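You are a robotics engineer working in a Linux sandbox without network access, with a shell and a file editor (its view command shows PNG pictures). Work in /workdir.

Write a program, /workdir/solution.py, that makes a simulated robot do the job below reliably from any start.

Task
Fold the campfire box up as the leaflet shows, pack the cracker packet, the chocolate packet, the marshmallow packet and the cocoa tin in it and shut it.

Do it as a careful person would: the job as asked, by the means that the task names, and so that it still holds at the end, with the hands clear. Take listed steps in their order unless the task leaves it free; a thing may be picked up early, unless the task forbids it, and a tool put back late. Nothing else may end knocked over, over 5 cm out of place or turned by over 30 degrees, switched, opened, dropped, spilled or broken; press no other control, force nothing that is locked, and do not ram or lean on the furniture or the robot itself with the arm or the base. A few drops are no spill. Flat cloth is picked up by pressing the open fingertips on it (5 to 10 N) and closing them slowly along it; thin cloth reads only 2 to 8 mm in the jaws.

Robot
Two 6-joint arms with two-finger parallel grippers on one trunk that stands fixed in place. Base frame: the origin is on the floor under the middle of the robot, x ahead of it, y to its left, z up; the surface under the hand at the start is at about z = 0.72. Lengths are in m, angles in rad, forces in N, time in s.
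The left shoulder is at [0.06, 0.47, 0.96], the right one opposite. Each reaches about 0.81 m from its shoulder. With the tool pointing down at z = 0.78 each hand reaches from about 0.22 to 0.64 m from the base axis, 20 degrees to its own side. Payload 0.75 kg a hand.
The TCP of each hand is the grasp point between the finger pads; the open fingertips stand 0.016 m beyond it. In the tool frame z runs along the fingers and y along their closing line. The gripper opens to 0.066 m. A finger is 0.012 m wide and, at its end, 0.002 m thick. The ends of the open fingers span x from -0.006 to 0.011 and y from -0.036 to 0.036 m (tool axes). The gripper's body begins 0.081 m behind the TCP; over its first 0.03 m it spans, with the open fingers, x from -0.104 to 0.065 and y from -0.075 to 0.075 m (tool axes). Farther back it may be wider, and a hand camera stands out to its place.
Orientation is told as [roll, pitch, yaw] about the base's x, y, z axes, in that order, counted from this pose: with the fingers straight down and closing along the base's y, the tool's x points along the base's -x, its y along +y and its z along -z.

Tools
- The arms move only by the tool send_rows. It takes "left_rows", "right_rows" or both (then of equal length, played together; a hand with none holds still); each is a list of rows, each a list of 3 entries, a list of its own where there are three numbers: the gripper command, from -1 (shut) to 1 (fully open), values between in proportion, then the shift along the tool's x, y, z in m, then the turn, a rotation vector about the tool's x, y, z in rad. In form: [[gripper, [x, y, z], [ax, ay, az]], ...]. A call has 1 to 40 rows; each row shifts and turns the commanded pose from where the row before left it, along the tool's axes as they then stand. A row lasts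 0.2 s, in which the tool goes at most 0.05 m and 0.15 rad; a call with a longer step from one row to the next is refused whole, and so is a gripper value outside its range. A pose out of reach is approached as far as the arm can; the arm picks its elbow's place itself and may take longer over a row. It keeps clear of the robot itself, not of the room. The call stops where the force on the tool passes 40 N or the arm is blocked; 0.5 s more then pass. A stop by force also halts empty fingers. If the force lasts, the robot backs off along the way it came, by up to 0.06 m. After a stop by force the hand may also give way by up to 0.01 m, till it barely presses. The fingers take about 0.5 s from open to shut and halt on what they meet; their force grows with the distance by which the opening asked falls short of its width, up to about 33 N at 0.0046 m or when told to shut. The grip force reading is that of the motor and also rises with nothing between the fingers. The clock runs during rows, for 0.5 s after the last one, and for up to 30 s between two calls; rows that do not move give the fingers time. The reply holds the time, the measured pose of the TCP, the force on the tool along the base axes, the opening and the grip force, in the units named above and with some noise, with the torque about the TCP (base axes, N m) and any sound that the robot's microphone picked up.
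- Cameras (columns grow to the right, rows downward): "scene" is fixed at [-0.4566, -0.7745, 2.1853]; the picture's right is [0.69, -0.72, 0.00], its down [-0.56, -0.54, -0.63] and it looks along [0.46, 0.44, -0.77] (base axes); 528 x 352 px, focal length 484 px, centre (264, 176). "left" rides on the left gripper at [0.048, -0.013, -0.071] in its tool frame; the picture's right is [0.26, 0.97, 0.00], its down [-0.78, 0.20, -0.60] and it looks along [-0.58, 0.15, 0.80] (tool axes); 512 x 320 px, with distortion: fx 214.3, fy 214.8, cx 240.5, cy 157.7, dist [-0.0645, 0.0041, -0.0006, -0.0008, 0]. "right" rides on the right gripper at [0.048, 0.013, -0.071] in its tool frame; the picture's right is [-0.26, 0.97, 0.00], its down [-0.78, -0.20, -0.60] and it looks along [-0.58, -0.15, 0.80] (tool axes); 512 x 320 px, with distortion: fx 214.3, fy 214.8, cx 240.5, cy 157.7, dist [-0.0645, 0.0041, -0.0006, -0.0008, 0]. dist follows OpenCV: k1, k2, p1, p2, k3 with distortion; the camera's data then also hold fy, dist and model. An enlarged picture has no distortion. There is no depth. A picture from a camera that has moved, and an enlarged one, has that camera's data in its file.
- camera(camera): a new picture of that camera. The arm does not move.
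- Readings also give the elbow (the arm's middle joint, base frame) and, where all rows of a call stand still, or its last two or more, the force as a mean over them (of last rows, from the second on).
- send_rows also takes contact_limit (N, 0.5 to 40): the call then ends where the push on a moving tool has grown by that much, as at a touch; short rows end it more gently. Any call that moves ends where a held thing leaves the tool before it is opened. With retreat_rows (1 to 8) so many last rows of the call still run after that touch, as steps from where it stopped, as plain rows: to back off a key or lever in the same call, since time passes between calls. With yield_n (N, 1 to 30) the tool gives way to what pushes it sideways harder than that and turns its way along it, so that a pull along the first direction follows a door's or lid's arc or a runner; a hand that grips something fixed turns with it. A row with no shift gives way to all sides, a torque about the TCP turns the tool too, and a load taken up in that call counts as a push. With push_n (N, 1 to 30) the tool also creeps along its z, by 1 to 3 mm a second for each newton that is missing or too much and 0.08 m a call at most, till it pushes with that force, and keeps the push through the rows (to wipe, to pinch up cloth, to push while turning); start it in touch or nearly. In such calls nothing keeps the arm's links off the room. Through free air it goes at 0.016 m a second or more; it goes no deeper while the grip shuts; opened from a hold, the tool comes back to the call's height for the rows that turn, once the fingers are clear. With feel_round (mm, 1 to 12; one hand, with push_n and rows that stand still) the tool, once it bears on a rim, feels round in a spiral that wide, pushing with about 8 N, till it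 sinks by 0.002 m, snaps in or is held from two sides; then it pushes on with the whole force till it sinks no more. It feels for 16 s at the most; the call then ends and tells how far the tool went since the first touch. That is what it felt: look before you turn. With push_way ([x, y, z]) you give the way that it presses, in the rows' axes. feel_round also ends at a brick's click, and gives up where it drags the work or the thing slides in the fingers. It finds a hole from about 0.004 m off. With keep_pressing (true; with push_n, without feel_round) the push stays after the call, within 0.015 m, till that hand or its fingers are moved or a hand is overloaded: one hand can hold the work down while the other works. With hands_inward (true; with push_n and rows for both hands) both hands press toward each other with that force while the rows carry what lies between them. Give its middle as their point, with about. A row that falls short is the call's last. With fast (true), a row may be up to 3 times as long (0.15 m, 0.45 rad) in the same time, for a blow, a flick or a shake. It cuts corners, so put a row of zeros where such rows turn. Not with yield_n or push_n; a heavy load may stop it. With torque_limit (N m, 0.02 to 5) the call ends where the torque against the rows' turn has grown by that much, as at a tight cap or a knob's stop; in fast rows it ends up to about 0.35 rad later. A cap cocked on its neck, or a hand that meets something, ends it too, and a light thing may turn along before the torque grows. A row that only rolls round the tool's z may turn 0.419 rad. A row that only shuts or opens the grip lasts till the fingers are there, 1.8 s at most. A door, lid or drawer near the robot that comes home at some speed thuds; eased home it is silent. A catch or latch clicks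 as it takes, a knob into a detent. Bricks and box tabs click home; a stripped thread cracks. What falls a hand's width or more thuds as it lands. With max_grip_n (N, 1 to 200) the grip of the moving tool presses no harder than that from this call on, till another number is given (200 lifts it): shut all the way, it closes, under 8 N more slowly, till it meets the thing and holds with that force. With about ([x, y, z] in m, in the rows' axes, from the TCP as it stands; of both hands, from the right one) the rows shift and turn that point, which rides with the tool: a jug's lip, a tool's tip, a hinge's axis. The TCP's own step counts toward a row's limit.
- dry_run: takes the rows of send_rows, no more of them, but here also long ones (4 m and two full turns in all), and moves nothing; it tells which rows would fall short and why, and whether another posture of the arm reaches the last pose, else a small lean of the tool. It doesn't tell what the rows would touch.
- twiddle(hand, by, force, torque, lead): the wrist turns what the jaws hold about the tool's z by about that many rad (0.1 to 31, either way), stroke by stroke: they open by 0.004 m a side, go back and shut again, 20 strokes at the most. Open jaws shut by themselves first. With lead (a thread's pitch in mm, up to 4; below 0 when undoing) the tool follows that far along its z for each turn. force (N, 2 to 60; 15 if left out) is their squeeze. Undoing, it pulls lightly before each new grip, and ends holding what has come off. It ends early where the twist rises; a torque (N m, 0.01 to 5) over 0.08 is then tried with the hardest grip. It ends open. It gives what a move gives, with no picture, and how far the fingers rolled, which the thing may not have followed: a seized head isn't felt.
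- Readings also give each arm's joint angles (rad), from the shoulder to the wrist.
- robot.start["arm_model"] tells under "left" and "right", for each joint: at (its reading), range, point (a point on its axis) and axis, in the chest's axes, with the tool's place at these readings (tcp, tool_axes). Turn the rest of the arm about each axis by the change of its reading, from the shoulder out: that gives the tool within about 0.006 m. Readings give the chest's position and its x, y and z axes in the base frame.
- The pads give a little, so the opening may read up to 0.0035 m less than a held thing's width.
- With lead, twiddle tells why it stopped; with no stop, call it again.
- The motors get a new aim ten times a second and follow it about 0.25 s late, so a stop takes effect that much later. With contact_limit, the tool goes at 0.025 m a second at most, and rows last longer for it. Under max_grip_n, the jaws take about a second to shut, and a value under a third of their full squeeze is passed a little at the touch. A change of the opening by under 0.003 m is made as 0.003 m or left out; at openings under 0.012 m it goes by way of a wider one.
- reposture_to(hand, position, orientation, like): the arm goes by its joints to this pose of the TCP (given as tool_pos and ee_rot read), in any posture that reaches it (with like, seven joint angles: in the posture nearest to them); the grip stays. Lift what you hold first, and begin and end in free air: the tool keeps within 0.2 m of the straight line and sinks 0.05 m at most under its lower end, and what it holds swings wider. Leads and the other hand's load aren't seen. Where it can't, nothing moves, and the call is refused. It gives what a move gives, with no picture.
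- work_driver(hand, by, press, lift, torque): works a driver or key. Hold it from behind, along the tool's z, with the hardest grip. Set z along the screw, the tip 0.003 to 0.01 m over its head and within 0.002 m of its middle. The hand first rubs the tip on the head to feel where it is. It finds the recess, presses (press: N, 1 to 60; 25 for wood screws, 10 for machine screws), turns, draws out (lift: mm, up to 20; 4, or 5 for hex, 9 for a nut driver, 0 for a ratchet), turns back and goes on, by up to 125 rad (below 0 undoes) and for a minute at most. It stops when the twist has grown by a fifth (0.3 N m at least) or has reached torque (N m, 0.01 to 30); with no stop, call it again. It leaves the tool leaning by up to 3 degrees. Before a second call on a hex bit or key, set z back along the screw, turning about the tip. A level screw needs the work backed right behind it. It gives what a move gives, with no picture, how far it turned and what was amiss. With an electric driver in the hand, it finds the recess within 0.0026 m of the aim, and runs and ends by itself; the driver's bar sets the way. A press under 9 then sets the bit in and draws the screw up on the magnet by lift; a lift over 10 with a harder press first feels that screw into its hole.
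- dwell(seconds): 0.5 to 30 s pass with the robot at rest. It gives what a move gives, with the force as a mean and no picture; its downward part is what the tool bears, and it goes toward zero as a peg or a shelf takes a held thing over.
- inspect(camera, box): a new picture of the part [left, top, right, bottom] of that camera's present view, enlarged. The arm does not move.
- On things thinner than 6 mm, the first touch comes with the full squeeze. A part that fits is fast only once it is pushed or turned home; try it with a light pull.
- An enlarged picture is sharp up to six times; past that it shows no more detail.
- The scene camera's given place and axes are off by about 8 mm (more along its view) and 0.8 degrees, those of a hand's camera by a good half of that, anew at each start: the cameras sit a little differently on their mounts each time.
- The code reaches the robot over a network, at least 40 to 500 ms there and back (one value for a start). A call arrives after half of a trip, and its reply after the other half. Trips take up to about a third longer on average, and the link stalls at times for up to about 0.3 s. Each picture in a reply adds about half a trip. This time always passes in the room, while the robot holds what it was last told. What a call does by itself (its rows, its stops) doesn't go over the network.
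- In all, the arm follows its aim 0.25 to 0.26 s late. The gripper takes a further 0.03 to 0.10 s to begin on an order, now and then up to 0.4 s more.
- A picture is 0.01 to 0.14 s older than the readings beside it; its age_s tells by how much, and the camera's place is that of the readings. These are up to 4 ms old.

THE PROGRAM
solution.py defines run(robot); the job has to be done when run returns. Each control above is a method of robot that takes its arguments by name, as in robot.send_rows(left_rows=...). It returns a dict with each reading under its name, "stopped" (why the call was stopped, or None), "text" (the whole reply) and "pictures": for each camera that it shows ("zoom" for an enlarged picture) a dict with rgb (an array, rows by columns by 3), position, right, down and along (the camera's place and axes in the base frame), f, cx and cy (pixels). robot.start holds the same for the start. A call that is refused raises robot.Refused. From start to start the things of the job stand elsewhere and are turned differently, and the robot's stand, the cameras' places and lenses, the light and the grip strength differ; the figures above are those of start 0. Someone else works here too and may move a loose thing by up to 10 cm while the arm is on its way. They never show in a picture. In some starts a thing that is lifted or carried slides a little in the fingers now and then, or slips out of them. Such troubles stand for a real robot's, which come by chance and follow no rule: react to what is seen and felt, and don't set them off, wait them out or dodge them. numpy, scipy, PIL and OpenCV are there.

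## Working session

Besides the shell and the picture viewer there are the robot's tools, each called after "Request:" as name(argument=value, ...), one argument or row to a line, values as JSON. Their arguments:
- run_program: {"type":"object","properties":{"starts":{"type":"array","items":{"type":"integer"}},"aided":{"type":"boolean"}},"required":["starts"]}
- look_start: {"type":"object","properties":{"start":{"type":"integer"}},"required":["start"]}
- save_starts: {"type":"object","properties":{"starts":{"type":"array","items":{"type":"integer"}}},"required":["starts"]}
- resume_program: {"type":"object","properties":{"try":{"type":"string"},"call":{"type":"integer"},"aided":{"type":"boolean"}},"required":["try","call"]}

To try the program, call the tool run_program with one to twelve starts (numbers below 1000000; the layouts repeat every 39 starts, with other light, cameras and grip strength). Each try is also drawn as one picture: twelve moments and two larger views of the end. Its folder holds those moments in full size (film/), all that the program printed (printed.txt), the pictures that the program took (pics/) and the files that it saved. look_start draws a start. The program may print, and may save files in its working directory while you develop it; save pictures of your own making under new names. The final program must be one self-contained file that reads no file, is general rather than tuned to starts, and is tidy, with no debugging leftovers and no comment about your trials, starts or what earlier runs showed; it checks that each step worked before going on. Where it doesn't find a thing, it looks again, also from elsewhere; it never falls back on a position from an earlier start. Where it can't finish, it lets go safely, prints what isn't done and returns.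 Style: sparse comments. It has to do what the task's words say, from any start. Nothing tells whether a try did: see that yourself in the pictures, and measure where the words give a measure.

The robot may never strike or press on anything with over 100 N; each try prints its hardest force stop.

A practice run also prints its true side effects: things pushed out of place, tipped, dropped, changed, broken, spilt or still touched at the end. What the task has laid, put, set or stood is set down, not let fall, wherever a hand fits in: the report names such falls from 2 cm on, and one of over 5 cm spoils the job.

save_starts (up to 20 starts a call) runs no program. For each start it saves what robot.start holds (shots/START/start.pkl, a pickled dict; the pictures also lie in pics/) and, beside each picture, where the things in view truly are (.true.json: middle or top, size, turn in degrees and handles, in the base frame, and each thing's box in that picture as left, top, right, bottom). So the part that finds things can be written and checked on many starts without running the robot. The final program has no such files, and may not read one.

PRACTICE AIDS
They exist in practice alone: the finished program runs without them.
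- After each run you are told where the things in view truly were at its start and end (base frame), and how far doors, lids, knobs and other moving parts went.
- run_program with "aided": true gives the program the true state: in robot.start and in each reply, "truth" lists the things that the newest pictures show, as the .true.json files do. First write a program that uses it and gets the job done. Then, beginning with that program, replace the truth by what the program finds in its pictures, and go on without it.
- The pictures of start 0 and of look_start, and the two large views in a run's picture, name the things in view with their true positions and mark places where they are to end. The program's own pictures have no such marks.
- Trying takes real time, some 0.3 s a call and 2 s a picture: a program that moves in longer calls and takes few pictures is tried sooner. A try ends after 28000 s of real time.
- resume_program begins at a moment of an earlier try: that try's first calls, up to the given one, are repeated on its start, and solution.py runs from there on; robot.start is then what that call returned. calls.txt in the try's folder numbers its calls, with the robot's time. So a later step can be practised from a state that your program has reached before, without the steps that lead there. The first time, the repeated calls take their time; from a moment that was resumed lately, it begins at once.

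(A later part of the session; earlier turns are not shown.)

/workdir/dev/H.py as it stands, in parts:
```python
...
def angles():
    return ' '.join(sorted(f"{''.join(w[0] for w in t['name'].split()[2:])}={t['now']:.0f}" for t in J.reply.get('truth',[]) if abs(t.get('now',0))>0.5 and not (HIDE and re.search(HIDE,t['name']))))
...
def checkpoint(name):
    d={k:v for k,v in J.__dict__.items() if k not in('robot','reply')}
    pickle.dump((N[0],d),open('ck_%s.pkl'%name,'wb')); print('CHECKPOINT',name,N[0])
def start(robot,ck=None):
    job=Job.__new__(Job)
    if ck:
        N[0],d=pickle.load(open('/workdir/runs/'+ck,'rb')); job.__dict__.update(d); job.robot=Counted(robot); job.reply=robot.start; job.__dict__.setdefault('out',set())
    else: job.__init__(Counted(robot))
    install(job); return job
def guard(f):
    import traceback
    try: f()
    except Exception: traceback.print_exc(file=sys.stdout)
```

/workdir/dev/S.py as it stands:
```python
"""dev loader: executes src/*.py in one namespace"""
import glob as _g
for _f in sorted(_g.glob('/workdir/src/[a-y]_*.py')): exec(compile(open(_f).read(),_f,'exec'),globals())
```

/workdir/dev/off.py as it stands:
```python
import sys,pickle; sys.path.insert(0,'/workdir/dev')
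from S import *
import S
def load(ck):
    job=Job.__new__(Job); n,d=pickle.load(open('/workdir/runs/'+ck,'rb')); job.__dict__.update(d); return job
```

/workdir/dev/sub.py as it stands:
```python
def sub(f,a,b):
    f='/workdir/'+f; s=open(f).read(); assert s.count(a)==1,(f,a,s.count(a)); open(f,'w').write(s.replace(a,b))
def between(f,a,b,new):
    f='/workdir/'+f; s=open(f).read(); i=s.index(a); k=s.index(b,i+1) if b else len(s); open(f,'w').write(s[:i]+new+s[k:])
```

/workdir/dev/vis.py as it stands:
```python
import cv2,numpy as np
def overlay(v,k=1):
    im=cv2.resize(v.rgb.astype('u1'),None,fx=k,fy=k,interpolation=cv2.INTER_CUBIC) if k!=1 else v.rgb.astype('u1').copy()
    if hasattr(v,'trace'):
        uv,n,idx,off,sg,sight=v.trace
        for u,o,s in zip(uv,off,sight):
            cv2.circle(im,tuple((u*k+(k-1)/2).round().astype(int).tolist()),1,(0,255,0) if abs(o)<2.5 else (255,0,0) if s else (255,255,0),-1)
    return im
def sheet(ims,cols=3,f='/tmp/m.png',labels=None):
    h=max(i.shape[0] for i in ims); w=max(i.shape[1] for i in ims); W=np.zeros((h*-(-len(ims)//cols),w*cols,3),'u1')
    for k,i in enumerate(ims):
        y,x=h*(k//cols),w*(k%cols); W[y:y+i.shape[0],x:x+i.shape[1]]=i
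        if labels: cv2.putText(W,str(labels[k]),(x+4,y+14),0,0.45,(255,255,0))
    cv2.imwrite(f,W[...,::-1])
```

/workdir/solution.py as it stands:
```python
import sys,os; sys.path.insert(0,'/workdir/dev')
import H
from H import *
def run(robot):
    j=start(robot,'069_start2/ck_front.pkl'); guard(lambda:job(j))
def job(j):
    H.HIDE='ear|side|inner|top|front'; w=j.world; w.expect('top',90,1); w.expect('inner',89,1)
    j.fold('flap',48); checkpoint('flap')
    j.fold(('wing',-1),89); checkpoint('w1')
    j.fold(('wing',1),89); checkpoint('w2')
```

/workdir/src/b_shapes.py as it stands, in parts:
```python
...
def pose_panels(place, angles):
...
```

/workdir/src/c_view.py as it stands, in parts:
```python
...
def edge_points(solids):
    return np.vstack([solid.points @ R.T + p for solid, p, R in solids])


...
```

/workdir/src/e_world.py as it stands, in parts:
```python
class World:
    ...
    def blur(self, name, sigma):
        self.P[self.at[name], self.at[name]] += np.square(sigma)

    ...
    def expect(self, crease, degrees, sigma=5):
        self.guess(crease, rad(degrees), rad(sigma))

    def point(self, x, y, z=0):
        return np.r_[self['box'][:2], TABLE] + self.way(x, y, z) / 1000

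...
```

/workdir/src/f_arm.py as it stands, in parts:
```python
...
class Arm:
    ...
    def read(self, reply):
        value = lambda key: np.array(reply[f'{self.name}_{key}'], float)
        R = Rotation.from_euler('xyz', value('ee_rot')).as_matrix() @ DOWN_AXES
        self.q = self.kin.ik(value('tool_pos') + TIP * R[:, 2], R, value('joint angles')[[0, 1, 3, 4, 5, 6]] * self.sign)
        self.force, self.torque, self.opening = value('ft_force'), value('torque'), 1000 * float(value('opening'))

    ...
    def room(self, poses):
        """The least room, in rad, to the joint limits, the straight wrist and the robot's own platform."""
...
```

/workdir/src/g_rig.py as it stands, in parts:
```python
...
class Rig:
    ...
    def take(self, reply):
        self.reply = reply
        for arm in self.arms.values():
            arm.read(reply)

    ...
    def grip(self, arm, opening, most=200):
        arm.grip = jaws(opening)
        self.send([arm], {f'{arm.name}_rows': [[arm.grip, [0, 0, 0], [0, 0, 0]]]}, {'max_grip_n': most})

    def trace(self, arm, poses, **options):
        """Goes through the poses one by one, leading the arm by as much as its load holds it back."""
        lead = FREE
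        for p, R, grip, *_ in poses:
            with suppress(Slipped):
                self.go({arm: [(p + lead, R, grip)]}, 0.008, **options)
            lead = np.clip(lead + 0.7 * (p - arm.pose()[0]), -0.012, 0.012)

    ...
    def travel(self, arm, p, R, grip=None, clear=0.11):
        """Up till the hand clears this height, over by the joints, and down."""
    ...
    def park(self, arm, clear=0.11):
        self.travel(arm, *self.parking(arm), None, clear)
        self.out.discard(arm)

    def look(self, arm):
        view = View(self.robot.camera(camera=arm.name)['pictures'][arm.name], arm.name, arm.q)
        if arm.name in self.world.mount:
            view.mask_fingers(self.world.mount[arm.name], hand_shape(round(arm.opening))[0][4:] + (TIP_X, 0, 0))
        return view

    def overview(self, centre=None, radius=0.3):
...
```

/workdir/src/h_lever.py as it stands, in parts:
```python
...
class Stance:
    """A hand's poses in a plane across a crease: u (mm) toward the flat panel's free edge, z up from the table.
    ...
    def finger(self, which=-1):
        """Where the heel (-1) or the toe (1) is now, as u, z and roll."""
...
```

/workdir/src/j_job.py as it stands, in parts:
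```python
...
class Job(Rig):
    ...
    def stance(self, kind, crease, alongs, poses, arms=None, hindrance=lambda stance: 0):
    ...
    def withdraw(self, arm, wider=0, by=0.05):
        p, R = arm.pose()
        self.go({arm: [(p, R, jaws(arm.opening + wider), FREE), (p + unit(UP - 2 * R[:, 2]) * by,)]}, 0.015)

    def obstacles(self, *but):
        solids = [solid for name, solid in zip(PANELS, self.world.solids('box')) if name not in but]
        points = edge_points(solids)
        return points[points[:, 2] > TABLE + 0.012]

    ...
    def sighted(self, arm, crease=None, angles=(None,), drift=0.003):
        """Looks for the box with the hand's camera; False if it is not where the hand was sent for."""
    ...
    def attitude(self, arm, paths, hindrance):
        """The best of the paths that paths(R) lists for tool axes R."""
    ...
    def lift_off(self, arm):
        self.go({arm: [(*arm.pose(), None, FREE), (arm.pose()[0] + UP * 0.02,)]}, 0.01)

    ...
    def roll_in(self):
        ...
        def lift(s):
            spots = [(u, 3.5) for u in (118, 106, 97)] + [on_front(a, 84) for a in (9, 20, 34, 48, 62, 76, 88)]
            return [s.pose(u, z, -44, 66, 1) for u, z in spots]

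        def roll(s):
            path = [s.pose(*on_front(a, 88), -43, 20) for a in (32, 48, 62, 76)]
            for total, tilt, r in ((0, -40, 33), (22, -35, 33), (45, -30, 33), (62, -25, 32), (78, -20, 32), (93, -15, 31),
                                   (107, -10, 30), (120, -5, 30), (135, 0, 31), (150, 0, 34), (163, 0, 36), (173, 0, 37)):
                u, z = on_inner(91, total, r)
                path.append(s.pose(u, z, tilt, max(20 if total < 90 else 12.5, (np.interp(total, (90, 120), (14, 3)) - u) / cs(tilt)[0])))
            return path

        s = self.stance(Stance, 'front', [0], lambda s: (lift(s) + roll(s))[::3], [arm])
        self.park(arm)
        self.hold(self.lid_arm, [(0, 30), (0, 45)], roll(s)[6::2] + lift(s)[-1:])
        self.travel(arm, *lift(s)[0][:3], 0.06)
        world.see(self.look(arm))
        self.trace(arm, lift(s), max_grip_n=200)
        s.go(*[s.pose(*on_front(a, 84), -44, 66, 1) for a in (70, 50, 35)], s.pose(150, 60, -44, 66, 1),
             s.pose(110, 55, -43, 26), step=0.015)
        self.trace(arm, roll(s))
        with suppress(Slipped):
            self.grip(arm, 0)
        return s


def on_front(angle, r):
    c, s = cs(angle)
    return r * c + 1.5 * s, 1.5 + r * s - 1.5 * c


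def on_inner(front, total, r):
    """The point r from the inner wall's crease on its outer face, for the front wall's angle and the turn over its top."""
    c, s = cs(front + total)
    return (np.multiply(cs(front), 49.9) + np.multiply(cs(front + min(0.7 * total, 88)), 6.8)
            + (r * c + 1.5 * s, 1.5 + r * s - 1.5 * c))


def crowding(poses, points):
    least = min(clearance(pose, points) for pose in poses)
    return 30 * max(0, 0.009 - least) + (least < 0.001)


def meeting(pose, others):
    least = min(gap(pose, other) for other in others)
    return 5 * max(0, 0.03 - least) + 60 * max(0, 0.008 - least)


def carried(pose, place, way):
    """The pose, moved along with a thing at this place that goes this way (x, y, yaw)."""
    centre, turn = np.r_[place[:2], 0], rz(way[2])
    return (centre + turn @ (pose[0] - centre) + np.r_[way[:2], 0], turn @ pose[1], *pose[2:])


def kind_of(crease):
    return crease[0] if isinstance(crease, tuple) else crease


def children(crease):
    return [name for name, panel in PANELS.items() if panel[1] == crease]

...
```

View /workdir/start0/pics/000_scene.png

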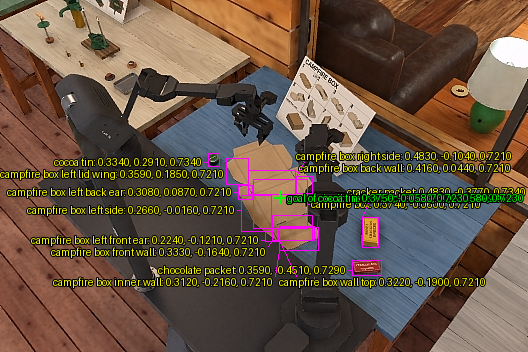

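View /workdir/runs/070_start2/film.png

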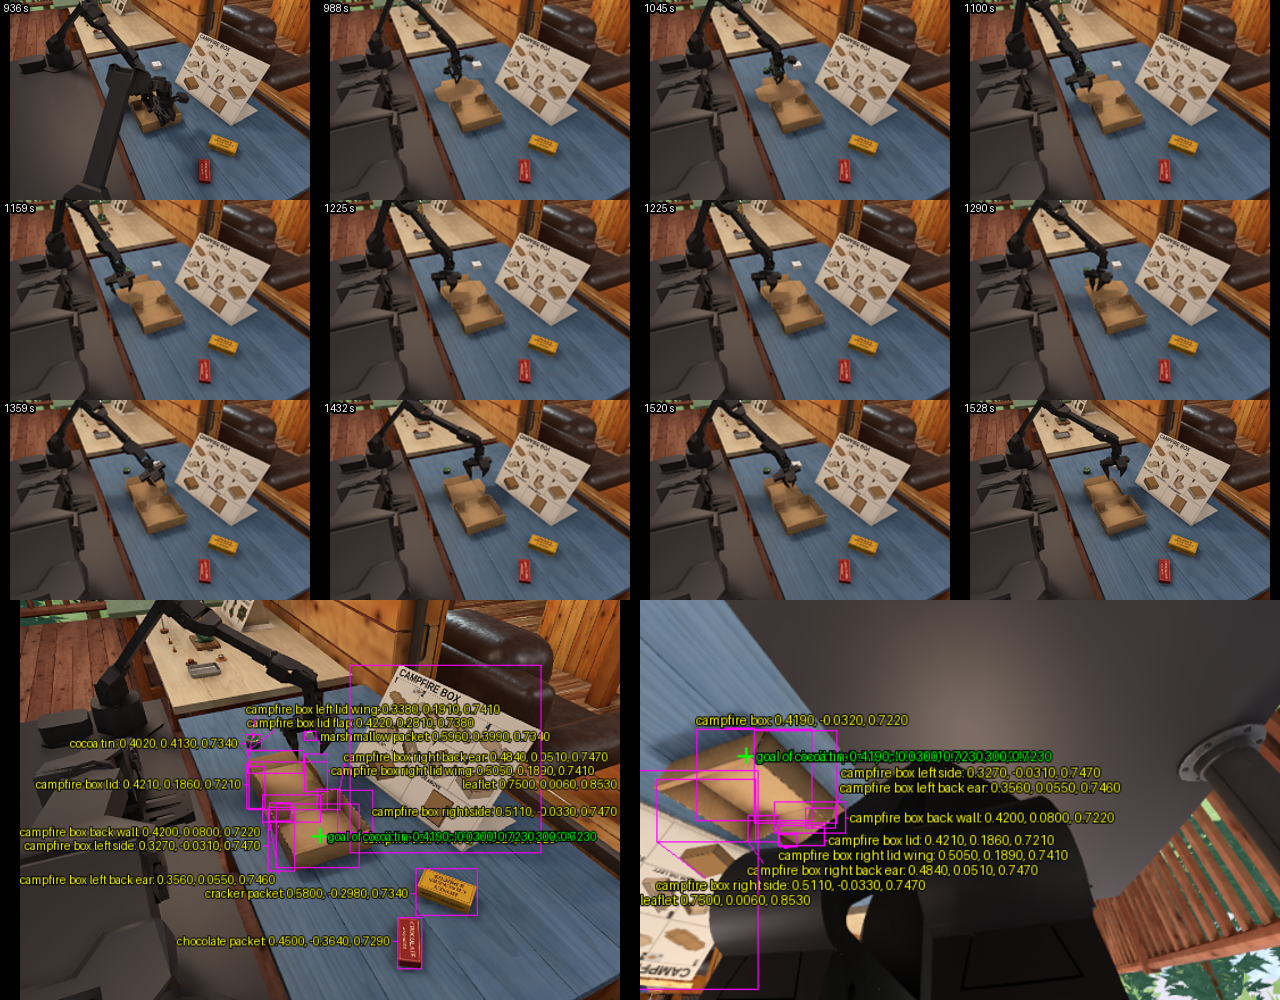

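```bash
cd /workdir && cat runs/068_start2/solution.py runs/069_start2/solution.py; dev/o 068_start2 | head -30; dev/o 069_start2 | head -40; dev/o 067_start2 | tail -32
```

```text
import sys,os; sys.path.insert(0,'/workdir/dev')
import H
from H import *
def run(robot):
    j=start(robot,'067_start2/ck_roll.pkl'); guard(lambda:job(j))
def job(j):
    arm=j.front_arm
    s=min((Stance(j,arm,'front',0,0,f) for f in (1,-1)),key=lambda s:np.abs(s.pose(0,0,0,0)[1]-arm.pose()[1]).sum())
    def go(*a,**k):
        with suppress(Slipped): s.go(*a,**k)
    def grip(o):
        with suppress(Slipped): j.grip(arm,o)
    go(s.pose(2.5,18,0,28,1)); go(s.pose(2.5,7,0,28,1)); grip(0)
    for f in (0,4,8,12):
        u,z,_=s.finger(1)
        go(s.pose(u,z+1,0,arm.opening,1,0,(0,f)))
    for r in (-6,-12,0,6,-6,0):
        u,z,_=s.finger(1)
        go(s.pose(u,z,r,arm.opening,1,0,(0,4)))
    j.look(arm)
    checkpoint('p')
    u,z,_=s.finger(1)
    go(s.pose(u,z,0,arm.opening,1,0,(0,-15)))
    go(s.pose(-3.4,15,0,35,0),s.pose(-3.4,80,0,35,0)); j.look(s.arm)
import sys,os; sys.path.insert(0,'/workdir/dev')
import H
from H import *
def run(robot):
    j=start(robot,'068_start2/ck_p.pkl'); guard(lambda:job(j))
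def job(j):
    arm=j.front_arm; w=j.world
    s=min((Stance(j,arm,'front',0,0,f) for f in (1,-1)),key=lambda s:np.abs(s.pose(0,0,0,0)[1]-arm.pose()[1]).sum())
    def go(*a,**k):
        with suppress(Slipped): s.go(*a,**k)
    u=s.finger(0)[0]
    go(s.pose(u,11,0,9,0,0)); go(s.pose(u,13,0,30,0),s.pose(u,85,0,30,0))
    w.expect('front',90,1); w.expect('top',80,5); w.expect('inner',100,5)
    j.lift_off(j.lid_arm); j.park(j.lid_arm)
    j.sighted(arm,drift=0.005)
    for y in (0,):
        R=j.attitude(arm,lambda R:[[(w.point(0,-81.5,70),R,-1)]],lambda path:abs(path[0][1][:,0]@w.way(1,0))+abs(path[0][1][2,2]+1))[0][1]
        j.travel(arm,w.point(0,-81.5,66),R,-1,0.07); j.sighted(arm)
        j.go({arm:[(w.point(0,-81.5,55),R,-1)]},0.005)
        for f in (6,12,18,25): j.go({arm:[(w.point(0,-81.5,54),R,-1,-UP*f)]},0.005)
        j.lift_off(arm)
    j.park(arm); w.see(j.overview(w.point(0,60),0.3)); checkpoint('front'); j.overview(w.point(0,-50),0.12)
#424 920 job r A[-24.5 16.8 0.2] B[3.8 16.9] o28.3 S2 F[9 8 2] T-0.36 fw=89 iw=56 lbe=85 lfe=90 ls=90 rbe=89 rfe=90 rs=90 wt=96 b[8 -3 -1]  
#425 922 job r A[-24.4 9.6 0.1] B[3.2 9.7] o27.6 S2 F[8 6 7] T-0.02 fw=89 iw=60 lbe=85 lfe=90 ls=90 rbe=89 rfe=90 rs=90 wt=97 b[8 -3 -1]  
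#426 grip A[-18.8 9.3] B[2.3 9.4] o21.1 S25 Fz12 fw=89 iw=79 lbe=85 lfe=90 ls=90 rbe=89 rfe=90 rs=89 wt=85 b[9 -3 -1]  
#427 924 job r A[-13.2 9.6 0.1] B[2.6 9.6] o15.8 S26 F[-6 -5 -3] T-0.22 fw=89 iw=96 lbe=85 lfe=90 ls=90 rbe=89 rfe=90 rs=88 wt=74 b[9 -3 -1]  
#428 925 job r A[-5.9 9.9 0.0] B[2.4 9.9] o8.3 S26 F[-11 -10 -10] T0.32 fw=90 iw=109 lbe=85 lfe=90 ls=90 rbe=89 rfe=90 rs=88 wt=71 b[9 -3 -1]  
#429 926 job r A[-5.7 10.2 -0.1] B[2.6 10.2] o8.3 S25 F[-12 -11 -17] T0.21 fw=90 iw=109 lbe=85 lfe=90 ls=90 rbe=89 rfe=90 rs=88 wt=71 b[9 -3 -1]  
#430 927 job r A[-5.3 10.1 -0.2] B[3.0 10.1] o8.3 S25 F[-16 -13 -20] T0.37 fw=90 iw=109 lbe=85 lfe=90 ls=90 rbe=89 rfe=90 rs=88 wt=71 b[9 -3 -1]  
#431 928 job r A[-6.1 10.9 -6.0] B[3.0 9.9] o9.2 S28 F[-11 -10 -10] T0.83 fw=90 iw=110 lbe=85 lfe=90 ls=90 rbe=89 rfe=90 rs=88 wt=70 b[9 -3 -1]  
#432 930 job r A[-9.2 12.5 -12.3] B[3.5 9.8] o13.0 S30 F[-12 -11 -12] T1.57 fw=90 iw=108 lbe=85 lfe=90 ls=90 rbe=89 rfe=90 rs=88 wt=68 b[9 -4 -1]  
#433 932 job r A[-3.9 10.2 0.4] B[4.4 10.2] o8.3 S27 F[12 10 2] T-0.33 fw=90 iw=108 lbe=85 lfe=90 ls=90 rbe=89 rfe=90 rs=88 wt=72 b[7 -5 -1]  
#434 933 job r A[-4.0 9.8 5.7] B[4.9 10.7] o8.9 S30 F[10 7 -1] T-0.71 fw=90 iw=105 lbe=85 lfe=90 ls=90 rbe=89 rfe=90 rs=89 wt=75 b[7 -5 -1]  
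#435 934 job r A[-4.5 11.6 -5.9] B[4.5 10.7] o9.0 S30 F[-12 -9 -10] T0.89 fw=90 iw=106 lbe=85 lfe=90 ls=90 rbe=89 rfe=90 rs=89 wt=74 b[8 -5 -1]  
#436 936 job r A[-3.4 11.0 -0.1] B[4.9 11.0] o8.3 S28 F[10 8 -0] T-0.36 fw=90 iw=104 lbe=85 lfe=90 ls=90 rbe=89 rfe=90 rs=89 wt=77 b[7 -5 -2]  
CHECKPOINT p 437
#438 938 job r A[-3.7 10.6 -0.1] B[4.6 10.6] o8.3 S27 F[-4 -3 18] T0.35 fw=90 iw=103 lbe=85 lfe=90 ls=90 rbe=89 rfe=90 rs=89 wt=77 b[7 -5 -1]  
#439 938 job r A[-8.9 3.8 0.9] B[20.2 4.2] o29.1 S0 F[2 1 1] T0.08 fw=90 iw=101 lbe=85 lfe=90 ls=90 rbe=89 rfe=90 rs=89 wt=78 b[7 -5 -1] ERR stopped in row 2 (right hand): the force on the tool passed
Traceback (most recent call last):
  File "/workdir/dev/H.py", line 80, in guard
    try: f()
         ~^^
  File "solution.py", line 5, in <lambda>
    j=start(robot,'067_start2/ck_roll.pkl'); guard(lambda:job(j))
                                                          ~~~^^^
  File "solution.py", line 24, in job
    go(s.pose(-3.4,15,0,35,0),s.pose(-3.4,80,0,35,0)); j.look(s.arm)
    ~~^^^^^^^^^^^^^^^^^^^^^^^^^^^^^^^^^^^^^^^^^^^^^^^
  File "solution.py", line 10, in go
    with suppress(Slipped): s.go(*a,**k)
                            ~~~~^^^^^^^^
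  File "/workdir/src/h_lever.py", line 53, in go
#438 937 job r A[-3.6 10.8 0.1] B[4.7 10.8] o8.3 S28 F[-6 -4 8] T0.28 fw=90 iw=103 lbe=85 ls=90 rbe=89 rs=89 wt=77 b[7 -5 -1]  
#439 940 job r A[-14.8 85.4 -0.2] B[15.5 85.3] o30.3 S0 F[-4 -3 -4] T-0.10 fw=90 iw=102 lbe=85 ls=90 rbe=89 rs=89 wt=77 b[7 -5 -1]  
#440 942 lift_off l[-1 27 26] e[-0.7 0.4 -1.1] F[6 -6 -6] o0 fw=90 iw=102 lbe=85 ls=90 rbe=89 rs=89 wt=77 b[7 -5 -1]  
#441 948 travel:park l[-101 589 213] e[1.3 0.8 3.1] F[6 3 -1] o0 fw=90 iw=102 lbe=85 ls=90 rbe=89 rs=89 wt=77 b[7 -5 -1]  
  VIEW 442 right ok n43 0.98 front=90 top=80 inner=100 ls=90 lfe=90 lbe=90 rs=88 rfe=91 rbe=91 | fw=90 iw=102 lbe=85 ls=90 rbe=89 rs=89 wt=77 b[3 -0 1]
#443 955 travel:job r A[-6.3 66.6 -6.7] B[-6.3 66.6] o0.0 S22 F[-1 -0 2] T0.07 fw=90 iw=102 lbe=85 ls=90 rbe=89 rs=89 wt=77 b[3 -0 1]  
  VIEW 444 right ok n79 1.00 front=90 top=80 inner=100 ls=90 lfe=90 lbe=90 rs=88 rfe=90 rbe=91 | fw=90 iw=102 lbe=85 ls=90 rbe=89 rs=89 wt=77 b[4 -1 1]
#445 957 job r A[-3.8 54.7 -2.8] B[-3.8 54.7] o0.0 S22 F[-0 0 6] T0.18 fw=90 iw=99 lbe=85 ls=90 rbe=89 rs=89 wt=80 b[4 -1 1]  ['heard: click, click']
#446 958 job r A[-4.6 54.4 -5.0] B[-4.6 54.4] o0.0 S22 F[-1 -0 15] T0.18 fw=90 iw=98 lbe=85 ls=90 rbe=89 rs=89 wt=81 b[4 -1 1]  
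#447 959 job r A[-4.7 54.0 -5.1] B[-4.7 54.0] o0.0 S22 F[2 1 17] T-0.04 fw=90 iw=95 lbe=85 ls=90 rbe=89 rs=89 wt=84 b[4 -1 1]  
#448 960 job r A[-4.7 53.4 -3.5] B[-4.7 53.4] o0.0 S23 F[0 -1 22] T0.24 fw=90 iw=90 lbe=85 ls=90 rbe=89 rs=89 wt=89 b[4 -1 1]  
#449 961 job r A[-4.3 53.2 -3.6] B[-4.3 53.2] o0.0 S22 F[4 3 30] T-0.08 fw=90 iw=89 lbe=85 ls=90 rbe=89 rs=89 wt=90 b[4 -1 1]  
#450 964 lift_off r A[-3.2 71.7 -6.4] B[-3.2 71.7] o0.0 S23 F[-1 -1 -5] T-0.17 fw=89 iw=89 lbe=85 ls=90 rbe=89 rs=89 wt=90 b[4 -1 1]  
#451 968 travel:park r A[109.4 227.4 26.9] B[109.4 227.4] o0.0 S23 F[-6 -0 2] T0.21 fw=89 iw=89 lbe=85 ls=90 wt=90 b[4 -1 1]  
  VIEW 452 scene ok n267 1.00 front=90 top=80 inner=100 ls=90 lfe=90 lbe=90 rs=88 rfe=90 rbe=90 | fw=89 iw=89 lbe=85 ls=90 wt=90 b[3 -1 1]
CHECKPOINT front 452
#420 916 trace r A[-23.9 23.7 -0.5] B[2.7 23.5] o26.6 S4 F[-2 -1 10] T0.14 fw=90 iw=50 lbe=85 lfe=91 ls=90 rbe=89 rfe=92 rs=90 wt=98 b[8 -3 -1]  
#421 918 trace r A[-20.4 18.7 -0.7] B[2.5 18.4] o22.9 S7 F[-1 -1 12] T0.22 fw=90 iw=59 lbe=85 lfe=90 ls=90 rbe=89 rfe=91 rs=90 wt=98 b[8 -3 -1]  
#422 918 trace r A[-18.0 18.6 -0.9] B[2.8 18.3] o20.8 S27 F[-3 -3 12] T0.01 fw=89 iw=63 lbe=85 lfe=90 ls=90 rbe=89 rfe=90 rs=90 wt=97 b[8 -3 -1]  
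#423 grip A[-17.9 18.6] B[2.9 18.3] o20.8 S26 Fz13 fw=89 iw=63 lbe=85 lfe=90 ls=90 rbe=89 rfe=90 rs=90 wt=96 b[8 -3 -1]  
clock: 919.3
left_tool_pos: [0.4062, 0.0272, 0.7405]
left_ee_rot: [-0.553, -0.468, -0.595]
left_ft_force: [-4.6, 4.7, 24.9]
left_mean force: [-3.97, 5.04, 24.41]
left_torque: [-0.02, 0.21, -0.12]
left_opening: 0.0
left_finger_force: 23.7
left_joint angles: [0.742, 0.841, 0.0, 1.571, 1.223, 0.517, -1.03]
left_elbow: [0.2541, 0.2919, 1.116]
right_tool_pos: [0.4028, -0.0777, 0.7552]
right_ee_rot: [0.037, -0.077, 0.037]
right_ft_force: [2.3, 3.5, 13.2]
right_mean force: [2.87, 3.87, 11.95]
right_torque: [-0.01, 0.32, 0.01]
right_opening: 0.0208
right_finger_force: 26.0
right_joint angles: [0.866, 0.808, 0.0, 1.365, -0.04, 0.89, 0.852]
right_elbow: [0.2269, -0.2738, 1.1241]
right joints allow a turn about the tool's z of: [2.094, -3.84]
chest position: [-0.0004, 0.0002, 0.9599]
chest axes: [[1.0, 0.0, 0.0006], [0.0, 1.0, -0.0001], [-0.0006, 0.0001, 1.0]]
CHECKPOINT roll 423
#425 923 job r A[-19.1 79.9 -0.1] B[15.7 79.8] o34.8 S0 F[-1 1 -6] T-0.16 fw=52 iw=32 lbe=85 lfe=88 ls=90 rbe=89 rfe=89 rs=88 wt=55 b[8 -3 -1]  
#427 925 lift_off l[0 29 25] e[-0.3 0.6 -1.5] F[6 -6 -7] o0 fw=51 iw=32 lbe=85 lfe=88 ls=90 rbe=89 rfe=89 rs=88 wt=55 b[9 -3 -1]  
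#428 931 travel:park l[-101 589 214] e[1.1 0.6 3.5] F[5 2 -0] o0 fw=51 iw=32 lbe=85 lfe=88 ls=90 rbe=89 rfe=89 rs=88 wt=55 b[9 -3 -1]  
#429 936 travel:park r A[106.5 228.3 10.5] B[107.6 228.6] o34.8 S0 F[-5 0 2] T0.26 fw=51 iw=32 lbe=85 lfe=88 ls=90 wt=55 b[9 -3 -1]  
CHECKPOINT front 430
```

```bash
cd /workdir && cat > /tmp/e.py <<'EOF'
import sys; sys.path.insert(0,'/workdir/dev')
from sub import *
J='src/j_job.py'
between(J,"        self.trace(arm, roll(s))\n","def crowding",'''        self.trace(arm, roll(s))
        for pose in (s.pose(2.5, 18, 0, 28, 1), s.pose(2.5, 7, 0, 28, 1)):
            with suppress(Slipped):
                s.go(pose)
        with suppress(Slipped):
            self.grip(arm, 0)
        for pull in (0, 4, 8, 12):
            if arm.opening > 10:
                u, z, _ = s.finger(1)
                with suppress(Slipped):
                    s.go(s.pose(u, z + 1, 0, arm.opening, 1, 0, (0, pull)))
        home, (u, z, _) = arm.opening <= 10, s.finger(0)
        with suppress(Slipped):
            s.go(s.pose(u, z + 1, 0, arm.opening, 0, 0))
        s.go(s.pose(u, z + 3, 0, 34, 0), s.pose(u, 85, 0, 34, 0))
        self.lift_off(self.lid_arm)
        self.park(self.lid_arm)
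        return home

    def latch(self):
        """Presses the front wall's top down, so that its tabs click into the slots."""
        world, arm = self.world, self.front_arm
        top = lambda z: world.point(0, -81.5, z)
        R = self.attitude(arm, lambda R: [[(top(70), R, -1)]],
                          lambda path: abs(path[0][1][:, 0] @ world.way(1, 0)) + path[0][1][2, 2] + 1)[0][1]
        self.travel(arm, top(68), R, -1, 0.07)
        self.sighted(arm)
        self.trace(arm, [(top(z), R, -1) for z in (64, 60)])
        for press in (0, 8, 16, 23):
            self.go({arm: [(top(54), R, -1, -UP * press)]}, 0.005)
        self.lift_off(arm)

    def steady(self, avoid):
        """Bears on the front wall's top from outside, clear of the lid's swing."""
        pose = lambda s, z, push=(0, 0): s.pose(-3.5, z, -41, 0, 0, push=push)
        s = self.stance(Stance, 'front', [0, 25, -25], lambda s: [pose(s, 70), pose(s, 52)], [self.front_arm],
                        lambda s: crowding([pose(s, 52)], avoid))
        self.travel(s.arm, *pose(s, 68)[:3], 0.075)
        self.sighted(s.arm)
        self.trace(s.arm, [pose(s, 63), pose(s, 58)])
        s.go(pose(s, 52), pose(s, 52, (-3, -16)))

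    def raise_lid(self):
        """Lifts the lid by its flap, so that it stays off the table."""
        flap = self.world.angle('flap')
        grasp = lambda s, back, r, opening: s.pose(*profile((212.9, back), (r, flap), proud=0), back + flap - 90, opening, 0)
        poses = lambda s: [grasp(s, 0, 62, 34), grasp(s, 0, 27, 34), grasp(s, 25, 27, 0), grasp(s, 50, 27, 0)]
        s = self.stance(Stance, 'back', [0, 30, -30], poses, [self.lid_arm])
        self.travel(s.arm, *poses(s)[0][:3], 0.06)
        self.sighted(s.arm)
        s.go(*poses(s)[:2], step=0.01)
        self.grip(s.arm, 0, 12)
        with suppress(Slipped):
            s.go(*[grasp(s, back, 27, 0) for back in (10, 20, 30, 40, 50, 40, 28)], step=0.015)
        s.go(grasp(s, 24, 30, 50), grasp(s, 24, 70, 50), step=0.015, max_grip_n=200)

    def shut(self):
        """The heel lays the lid over while the toe backs the wall behind; the other hand tucks the flap in."""
        world, arm, other = self.world, self.lid_arm, self.front_arm
        over = lambda s, lid: s.pose(*profile((50, 90.5), (44, lid)), -44, 57)

        def sweep(s):
            path = [s.pose(*profile((213, back), proud=0) - np.multiply(cs(69), 35), -44, 0) for back in (16, 25, 35, 45, 57, 69)]
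            path += [s.pose(*profile((50, back), (r, 4)), -44, opening) for back, r, opening in ((75, 100, 25), (81, 70, 50), (88, 44, 57))]
            return path + [over(s, lid) for lid in range(10, 61, 10)]

        s = self.stance(Stance, 'back', [0], lambda s: sweep(s)[::2] + [over(s, 80)], [arm])
        self.travel(arm, *s.pose(250, 45, -44, 0)[:3], 0.16)
        self.trace(arm, sweep(s))
        self.lift_off(other)
        self.withdraw(other, 0, 0.04)
        self.trace(arm, [over(s, 65), over(s, 69), over(s, 69)])
        for crease, angle in (('back', 89), ('lid', 69)):
            world.expect(crease, angle, 3)

        tip = lambda t, y, z, push=(0, 0): t.pose(y - 86.6, z, 35, 0, 0, push=push)
        t = self.stance(Stance, 'back', [0, 20, -20], lambda t: [tip(t, -125, 80), tip(t, -70, 55), tip(t, -60, 105)], [other])
        self.go({other: [tip(t, -135, 85)]}, 0.015)
        world.blur('box', [0.004, 0.004, 0.02])
        world.see(self.look(other))
        self.trace(other, [tip(t, y, 78) for y in (-115, -100, -88, -79, -74, -73)])
        lead = tip(t, -73, 78)[0] - other.pose()[0], other.pose(other.aim)[0] - other.pose()[0]
        for lid, z in ((72, 69), (75, 61), (78.5, 53)):
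            p, *rest = tip(t, -73, z)
            self.go({arm: [over(s, lid)], other: [(p + sum(lead) * [1, 1, 0], *rest)]}, 0.004)
        world.see(self.look(other))
        t.go(tip(t, -84, 66), tip(t, -90, 100), tip(t, -62, 102), step=0.015)
        t.go(tip(t, -62, 52), tip(t, -62, 51, (0, -10)), step=0.008)
        self.withdraw(arm, 0, 0.04)
        self.robot.dwell(seconds=5)
        self.lift_off(other)


def profile(*legs, proud=1.5):
    """Where a run of (length, fold) panels ends on the card's outer face, as u and z from its first crease."""
    end, angle = np.array([0, 1.5]), 0
    for length, fold in legs:
        angle += fold
        end = end + np.multiply(cs(angle), length)
    return end + np.multiply(cs(angle - 90), proud)


''')
s=open('/workdir/'+J).read()
s=s.replace("on_front(a, 84)","profile((84, a))").replace("on_front(a, 88)","profile((88, a))")
s=s.replace("u, z = on_inner(91, total, r)","top = min(0.7 * total, 88)\n                u, z = profile((49.9, 91), (6.8, top), (r, total - top))")
open('/workdir/'+J,'w').write(s)
sub(J,'''    def obstacles(self, *but):
        solids = [solid for name, solid in zip(PANELS, self.world.solids('box')) if name not in but]
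        points = edge_points(solids)''','''    def obstacles(self, *but, **angles):
        folds = [rad(angles.get(crease, self.world.angle(crease))) for crease in CREASES]
        points = edge_points([solid for name, solid in zip(PANELS, pose_panels(self.world['box'], folds)) if name not in but])''')
EOF
python3 /tmp/e.py && cat > solution.py <<'EOF'
import sys,os; sys.path.insert(0,'/workdir/dev')
import H
from H import *
def run(robot):
    j=start(robot,'070_start2/ck_w2.pkl'); guard(lambda:job(j))
def job(j):
    H.HIDE='inner|top|front'; w=j.world; w.expect(('wing',1),101,2); w.expect(('wing',-1),101,2)
    j.park(j.lid_arm); w.see(j.overview(w.point(0,60),0.3))
    swing=np.vstack([j.obstacles(*[n for n in PANELS if n not in('lid','flap')],back=90,lid=a) for a in range(30,61,5)])
    j.steady(swing)
    j.raise_lid(); checkpoint('raised')
    j.shut(); checkpoint('shut')
    for a in j.arms.values(): j.park(a)
    j.overview(w.point(0,0),0.17); j.take(j.robot.dwell(seconds=30)); j.overview(w.point(0,0),0.17); print(angles())
EOF
cat > /tmp/t.py <<'EOF'
import sys; sys.path.insert(0,'/workdir/dev')
from off import *
j=load('070_start2/ck_w2.pkl'); w=j.world
print(w['box'])
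def over(s, lid): return s.pose(*profile((50, 90.5), (44, lid)), -44, 57)
def sweep(s):
    path = [s.pose(*profile((213, back), proud=0) - np.multiply(cs(69), 35), -44, 0) for back in (16, 25, 35, 45, 57, 69)]
    path += [s.pose(*profile((50, back), (r, 4)), -44, opening) for back, r, opening in ((75, 100, 25), (81, 70, 50), (88, 44, 57))]
    return path + [over(s, lid) for lid in range(10, 61, 10)]
for lean in (0,8,-8,16,-16,24,-24,32,-32):
  for flip in (1,-1):
    s=Stance(j,j.lid_arm,'back',0,lean,flip); print(lean,flip,[round(j.lid_arm.room([p]),2) for p in [s.pose(250,45,-44,0)]+sweep(s)[::2]])
EOF
python3 /tmp/t.py
```

```text
[ 0.41491888 -0.03213026  6.26868906]
0 1 [np.float64(0.61), np.float64(0.55), np.float64(0.47), np.float64(0.17), np.float64(0.06), np.float64(0.22), np.float64(0.18), np.float64(0.16), np.float64(0.17)]
0 -1 [np.float64(0.6), np.float64(0.53), np.float64(0.59), np.float64(0.59), np.float64(0.52), np.float64(0.44), np.float64(0.43), np.float64(0.41), np.float64(0.4)]
8 1 [np.float64(0.53), np.float64(0.46), np.float64(0.44), np.float64(0.27), np.float64(0.16), np.float64(0.26), np.float64(0.24), np.float64(0.22), np.float64(0.21)]
8 -1 [np.float64(0.54), np.float64(0.46), np.float64(0.45), np.float64(0.42), np.float64(0.33), np.float64(0.27), np.float64(0.25), np.float64(0.23), np.float64(0.22)]
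-8 1 [np.float64(0.55), np.float64(0.49), np.float64(0.35), np.float64(0.1), np.float64(-0.01), np.float64(0.11), np.float64(0.07), np.float64(0.05), np.float64(0.05)]
-8 -1 [np.float64(0.54), np.float64(0.48), np.float64(0.63), np.float64(0.71), np.float64(0.62), np.float64(0.47), np.float64(0.44), np.float64(0.4), np.float64(0.36)]
16 1 [np.float64(0.47), np.float64(0.41), np.float64(0.33), np.float64(0.23), np.float64(0.14), np.float64(0.12), np.float64(0.1), np.float64(0.08), np.float64(0.07)]
16 -1 [np.float64(0.47), np.float64(0.41), np.float64(0.33), np.float64(0.25), np.float64(0.15), np.float64(0.12), np.float64(0.1), np.float64(0.09), np.float64(0.08)]
-16 1 [np.float64(0.47), np.float64(0.43), np.float64(0.26), np.float64(0.05), np.float64(-0.06), np.float64(0.03), np.float64(-0.01), np.float64(-0.03), np.float64(-0.03)]
-16 -1 [np.float64(0.47), np.float64(0.41), np.float64(0.55), np.float64(0.62), np.float64(0.53), np.float64(0.38), np.float64(0.36), np.float64(0.32), np.float64(0.28)]
24 1 [np.float64(0.47), np.float64(0.43), np.float64(0.28), np.float64(0.1), np.float64(-0.01), np.float64(0.06), np.float64(0.04), np.float64(0.03), np.float64(0.03)]
24 -1 [np.float64(0.46), np.float64(0.42), np.float64(0.28), np.float64(0.1), np.float64(0.0), np.float64(0.06), np.float64(0.03), np.float64(0.02), np.float64(0.02)]
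-24 1 [np.float64(0.39), np.float64(0.34), np.float64(0.2), np.float64(-0.0), np.float64(-0.1), np.float64(-0.04), np.float64(-0.07), np.float64(-0.1), np.float64(-0.11)]
-24 -1 [np.float64(0.39), np.float64(0.33), np.float64(0.46), np.float64(0.53), np.float64(0.43), np.float64(0.29), np.float64(0.26), np.float64(0.22), np.float64(0.17)]
32 1 [np.float64(0.52), np.float64(0.45), np.float64(0.32), np.float64(0.06), np.float64(-0.01), np.float64(-0.05), np.float64(-0.06), np.float64(-0.01), np.float64(0.03)]
32 -1 [np.float64(0.53), np.float64(0.48), np.float64(0.3), np.float64(0.05), np.float64(-0.02), np.float64(-0.01), np.float64(-0.08), np.float64(-0.05), np.float64(-0.01)]
-32 1 [np.float64(0.32), np.float64(0.26), np.float64(0.14), np.float64(-0.04), np.float64(-0.03), np.float64(-0.11), np.float64(-0.14), np.float64(-0.01), np.float64(0.0)]
-32 -1 [np.float64(0.3), np.float64(0.24), np.float64(0.37), np.float64(0.42), np.float64(0.32), np.float64(0.17), np.float64(0.13), np.float64(0.09), np.float64(0.04)]
```

Request:
resume_program(
  try="070_start2",
  call=735,
  aided=true,
)

```text
start 2: the program ran to its end; ended at 1658 s after 56 calls; force stops 0; side effects: none; picture: runs/071_start2/film.png
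truly, at the start (base frame, m): campfire box middle [0.41, -0.009, 0.721], turned -7.0 degrees; cracker packet middle [0.58, -0.298, 0.734], turned 128.0 degrees; campfire box inside top [0.411, -0.008, 0.723], turned -7.0 degrees; chocolate packet middle [0.45, -0.364, 0.729], turned -122.0 degrees; marshmallow packet middle [0.596, 0.399, 0.734], turned -98.0 degrees; cocoa tin middle [0.402, 0.413, 0.734], turned 51.0 degrees; campfire box lid flap middle [0.448, 0.309, 0.721], turned to 0.0 degrees (shut 90.0, open 0.0); campfire box lid middle [0.436, 0.207, 0.721], turned to 0.0 degrees (shut 90.0, open 0.0); campfire box left lid wing middle [0.331, 0.223, 0.721], turned to 0.0 degrees (shut 90.0, open 0.0); campfire box left front ear middle [0.282, -0.107, 0.721], turned to -0.0 degrees (shut 90.0, open 0.0); campfire box right lid wing middle [0.542, 0.198, 0.721], turned to 0.0 degrees (shut 90.0, open 0.0); campfire box wall top middle [0.394, -0.149, 0.721], turned to -0.0 degrees (shut 90.0, open 0.0); campfire box front wall middle [0.398, -0.12, 0.721], turned to -0.0 degrees (shut 90.0, open 0.0); campfire box inner wall middle [0.391, -0.176, 0.721], turned to -0.0 degrees (shut 90.0, open 0.0); campfire box back wall middle [0.423, 0.102, 0.721], turned to -0.0 degrees (shut 90.0, open 0.0); campfire box left side middle [0.295, 0.004, 0.721], turned to 0.0 degrees (shut 90.0, open 0.0)
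truly, at the end (base frame, m): campfire box middle [0.428, -0.048, 0.721], turned -1.0 degrees; cracker packet middle [0.58, -0.298, 0.734], turned 128.0 degrees; campfire box inside top [0.428, -0.047, 0.723], turned -1.0 degrees; chocolate packet middle [0.45, -0.364, 0.729], turned -122.0 degrees; marshmallow packet middle [0.596, 0.399, 0.734], turned -98.0 degrees; cocoa tin middle [0.402, 0.413, 0.734], turned 51.0 degrees; campfire box left side middle [0.337, -0.047, 0.747], turned to 90.1 degrees (shut 90.0, open 0.0); campfire box left lid wing middle [0.346, 0.046, 0.843], turned to 100.7 degrees (shut 90.0, open 0.0); campfire box wall top middle [0.427, -0.132, 0.771], turned to 91.1 degrees (shut 90.0, open 0.0); campfire box front wall middle [0.427, -0.135, 0.747], turned to 89.4 degrees (shut 90.0, open 0.0); campfire box inner wall middle [0.427, -0.128, 0.747], turned to 88.1 degrees (shut 90.0, open 0.0); campfire box lid flap middle [0.43, 0.039, 0.929], turned to 66.6 degrees (shut 90.0, open 0.0); campfire box left back ear middle [0.366, 0.037, 0.746], turned to 87.1 degrees (shut 90.0, open 0.0)
truly, parts that move: campfire box lid flap turns from 90 (shut) to 0 (open) degrees: 0 at the start, 0 to 115.8 on the way, 66.6 at the end; campfire box lid turns from 90 (shut) to 0 (open) degrees: 0 at the start, -2.1 to 75.9 on the way, 53 at the end; campfire box left lid wing turns from 90 (shut) to 0 (open) degrees: 0 at the start, 0 to 167.9 on the way, 100.7 at the end; campfire box left front ear turns from 90 (shut) to 0 (open) degrees: -0 at the start, -0 to -0 on the way, -0 at the end; campfire box right lid wing turns from 90 (shut) to 0 (open) degrees: 0 at the start, 0 to 168.9 on the way, 101.1 at the end; campfire box wall top turns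 from 90 (shut) to 0 (open) degrees: -0 at the start, -0 to 91.1 on the way, 91.1 at the end; campfire box front wall turns from 90 (shut) to 0 (open) degrees: -0 at the start, -0 to 90.6 on the way, 89.4 at the end; campfire box inner wall turns from 90 (shut) to 0 (open) degrees: -0 at the start, -0 to 89 on the way, 88.1 at the end
```

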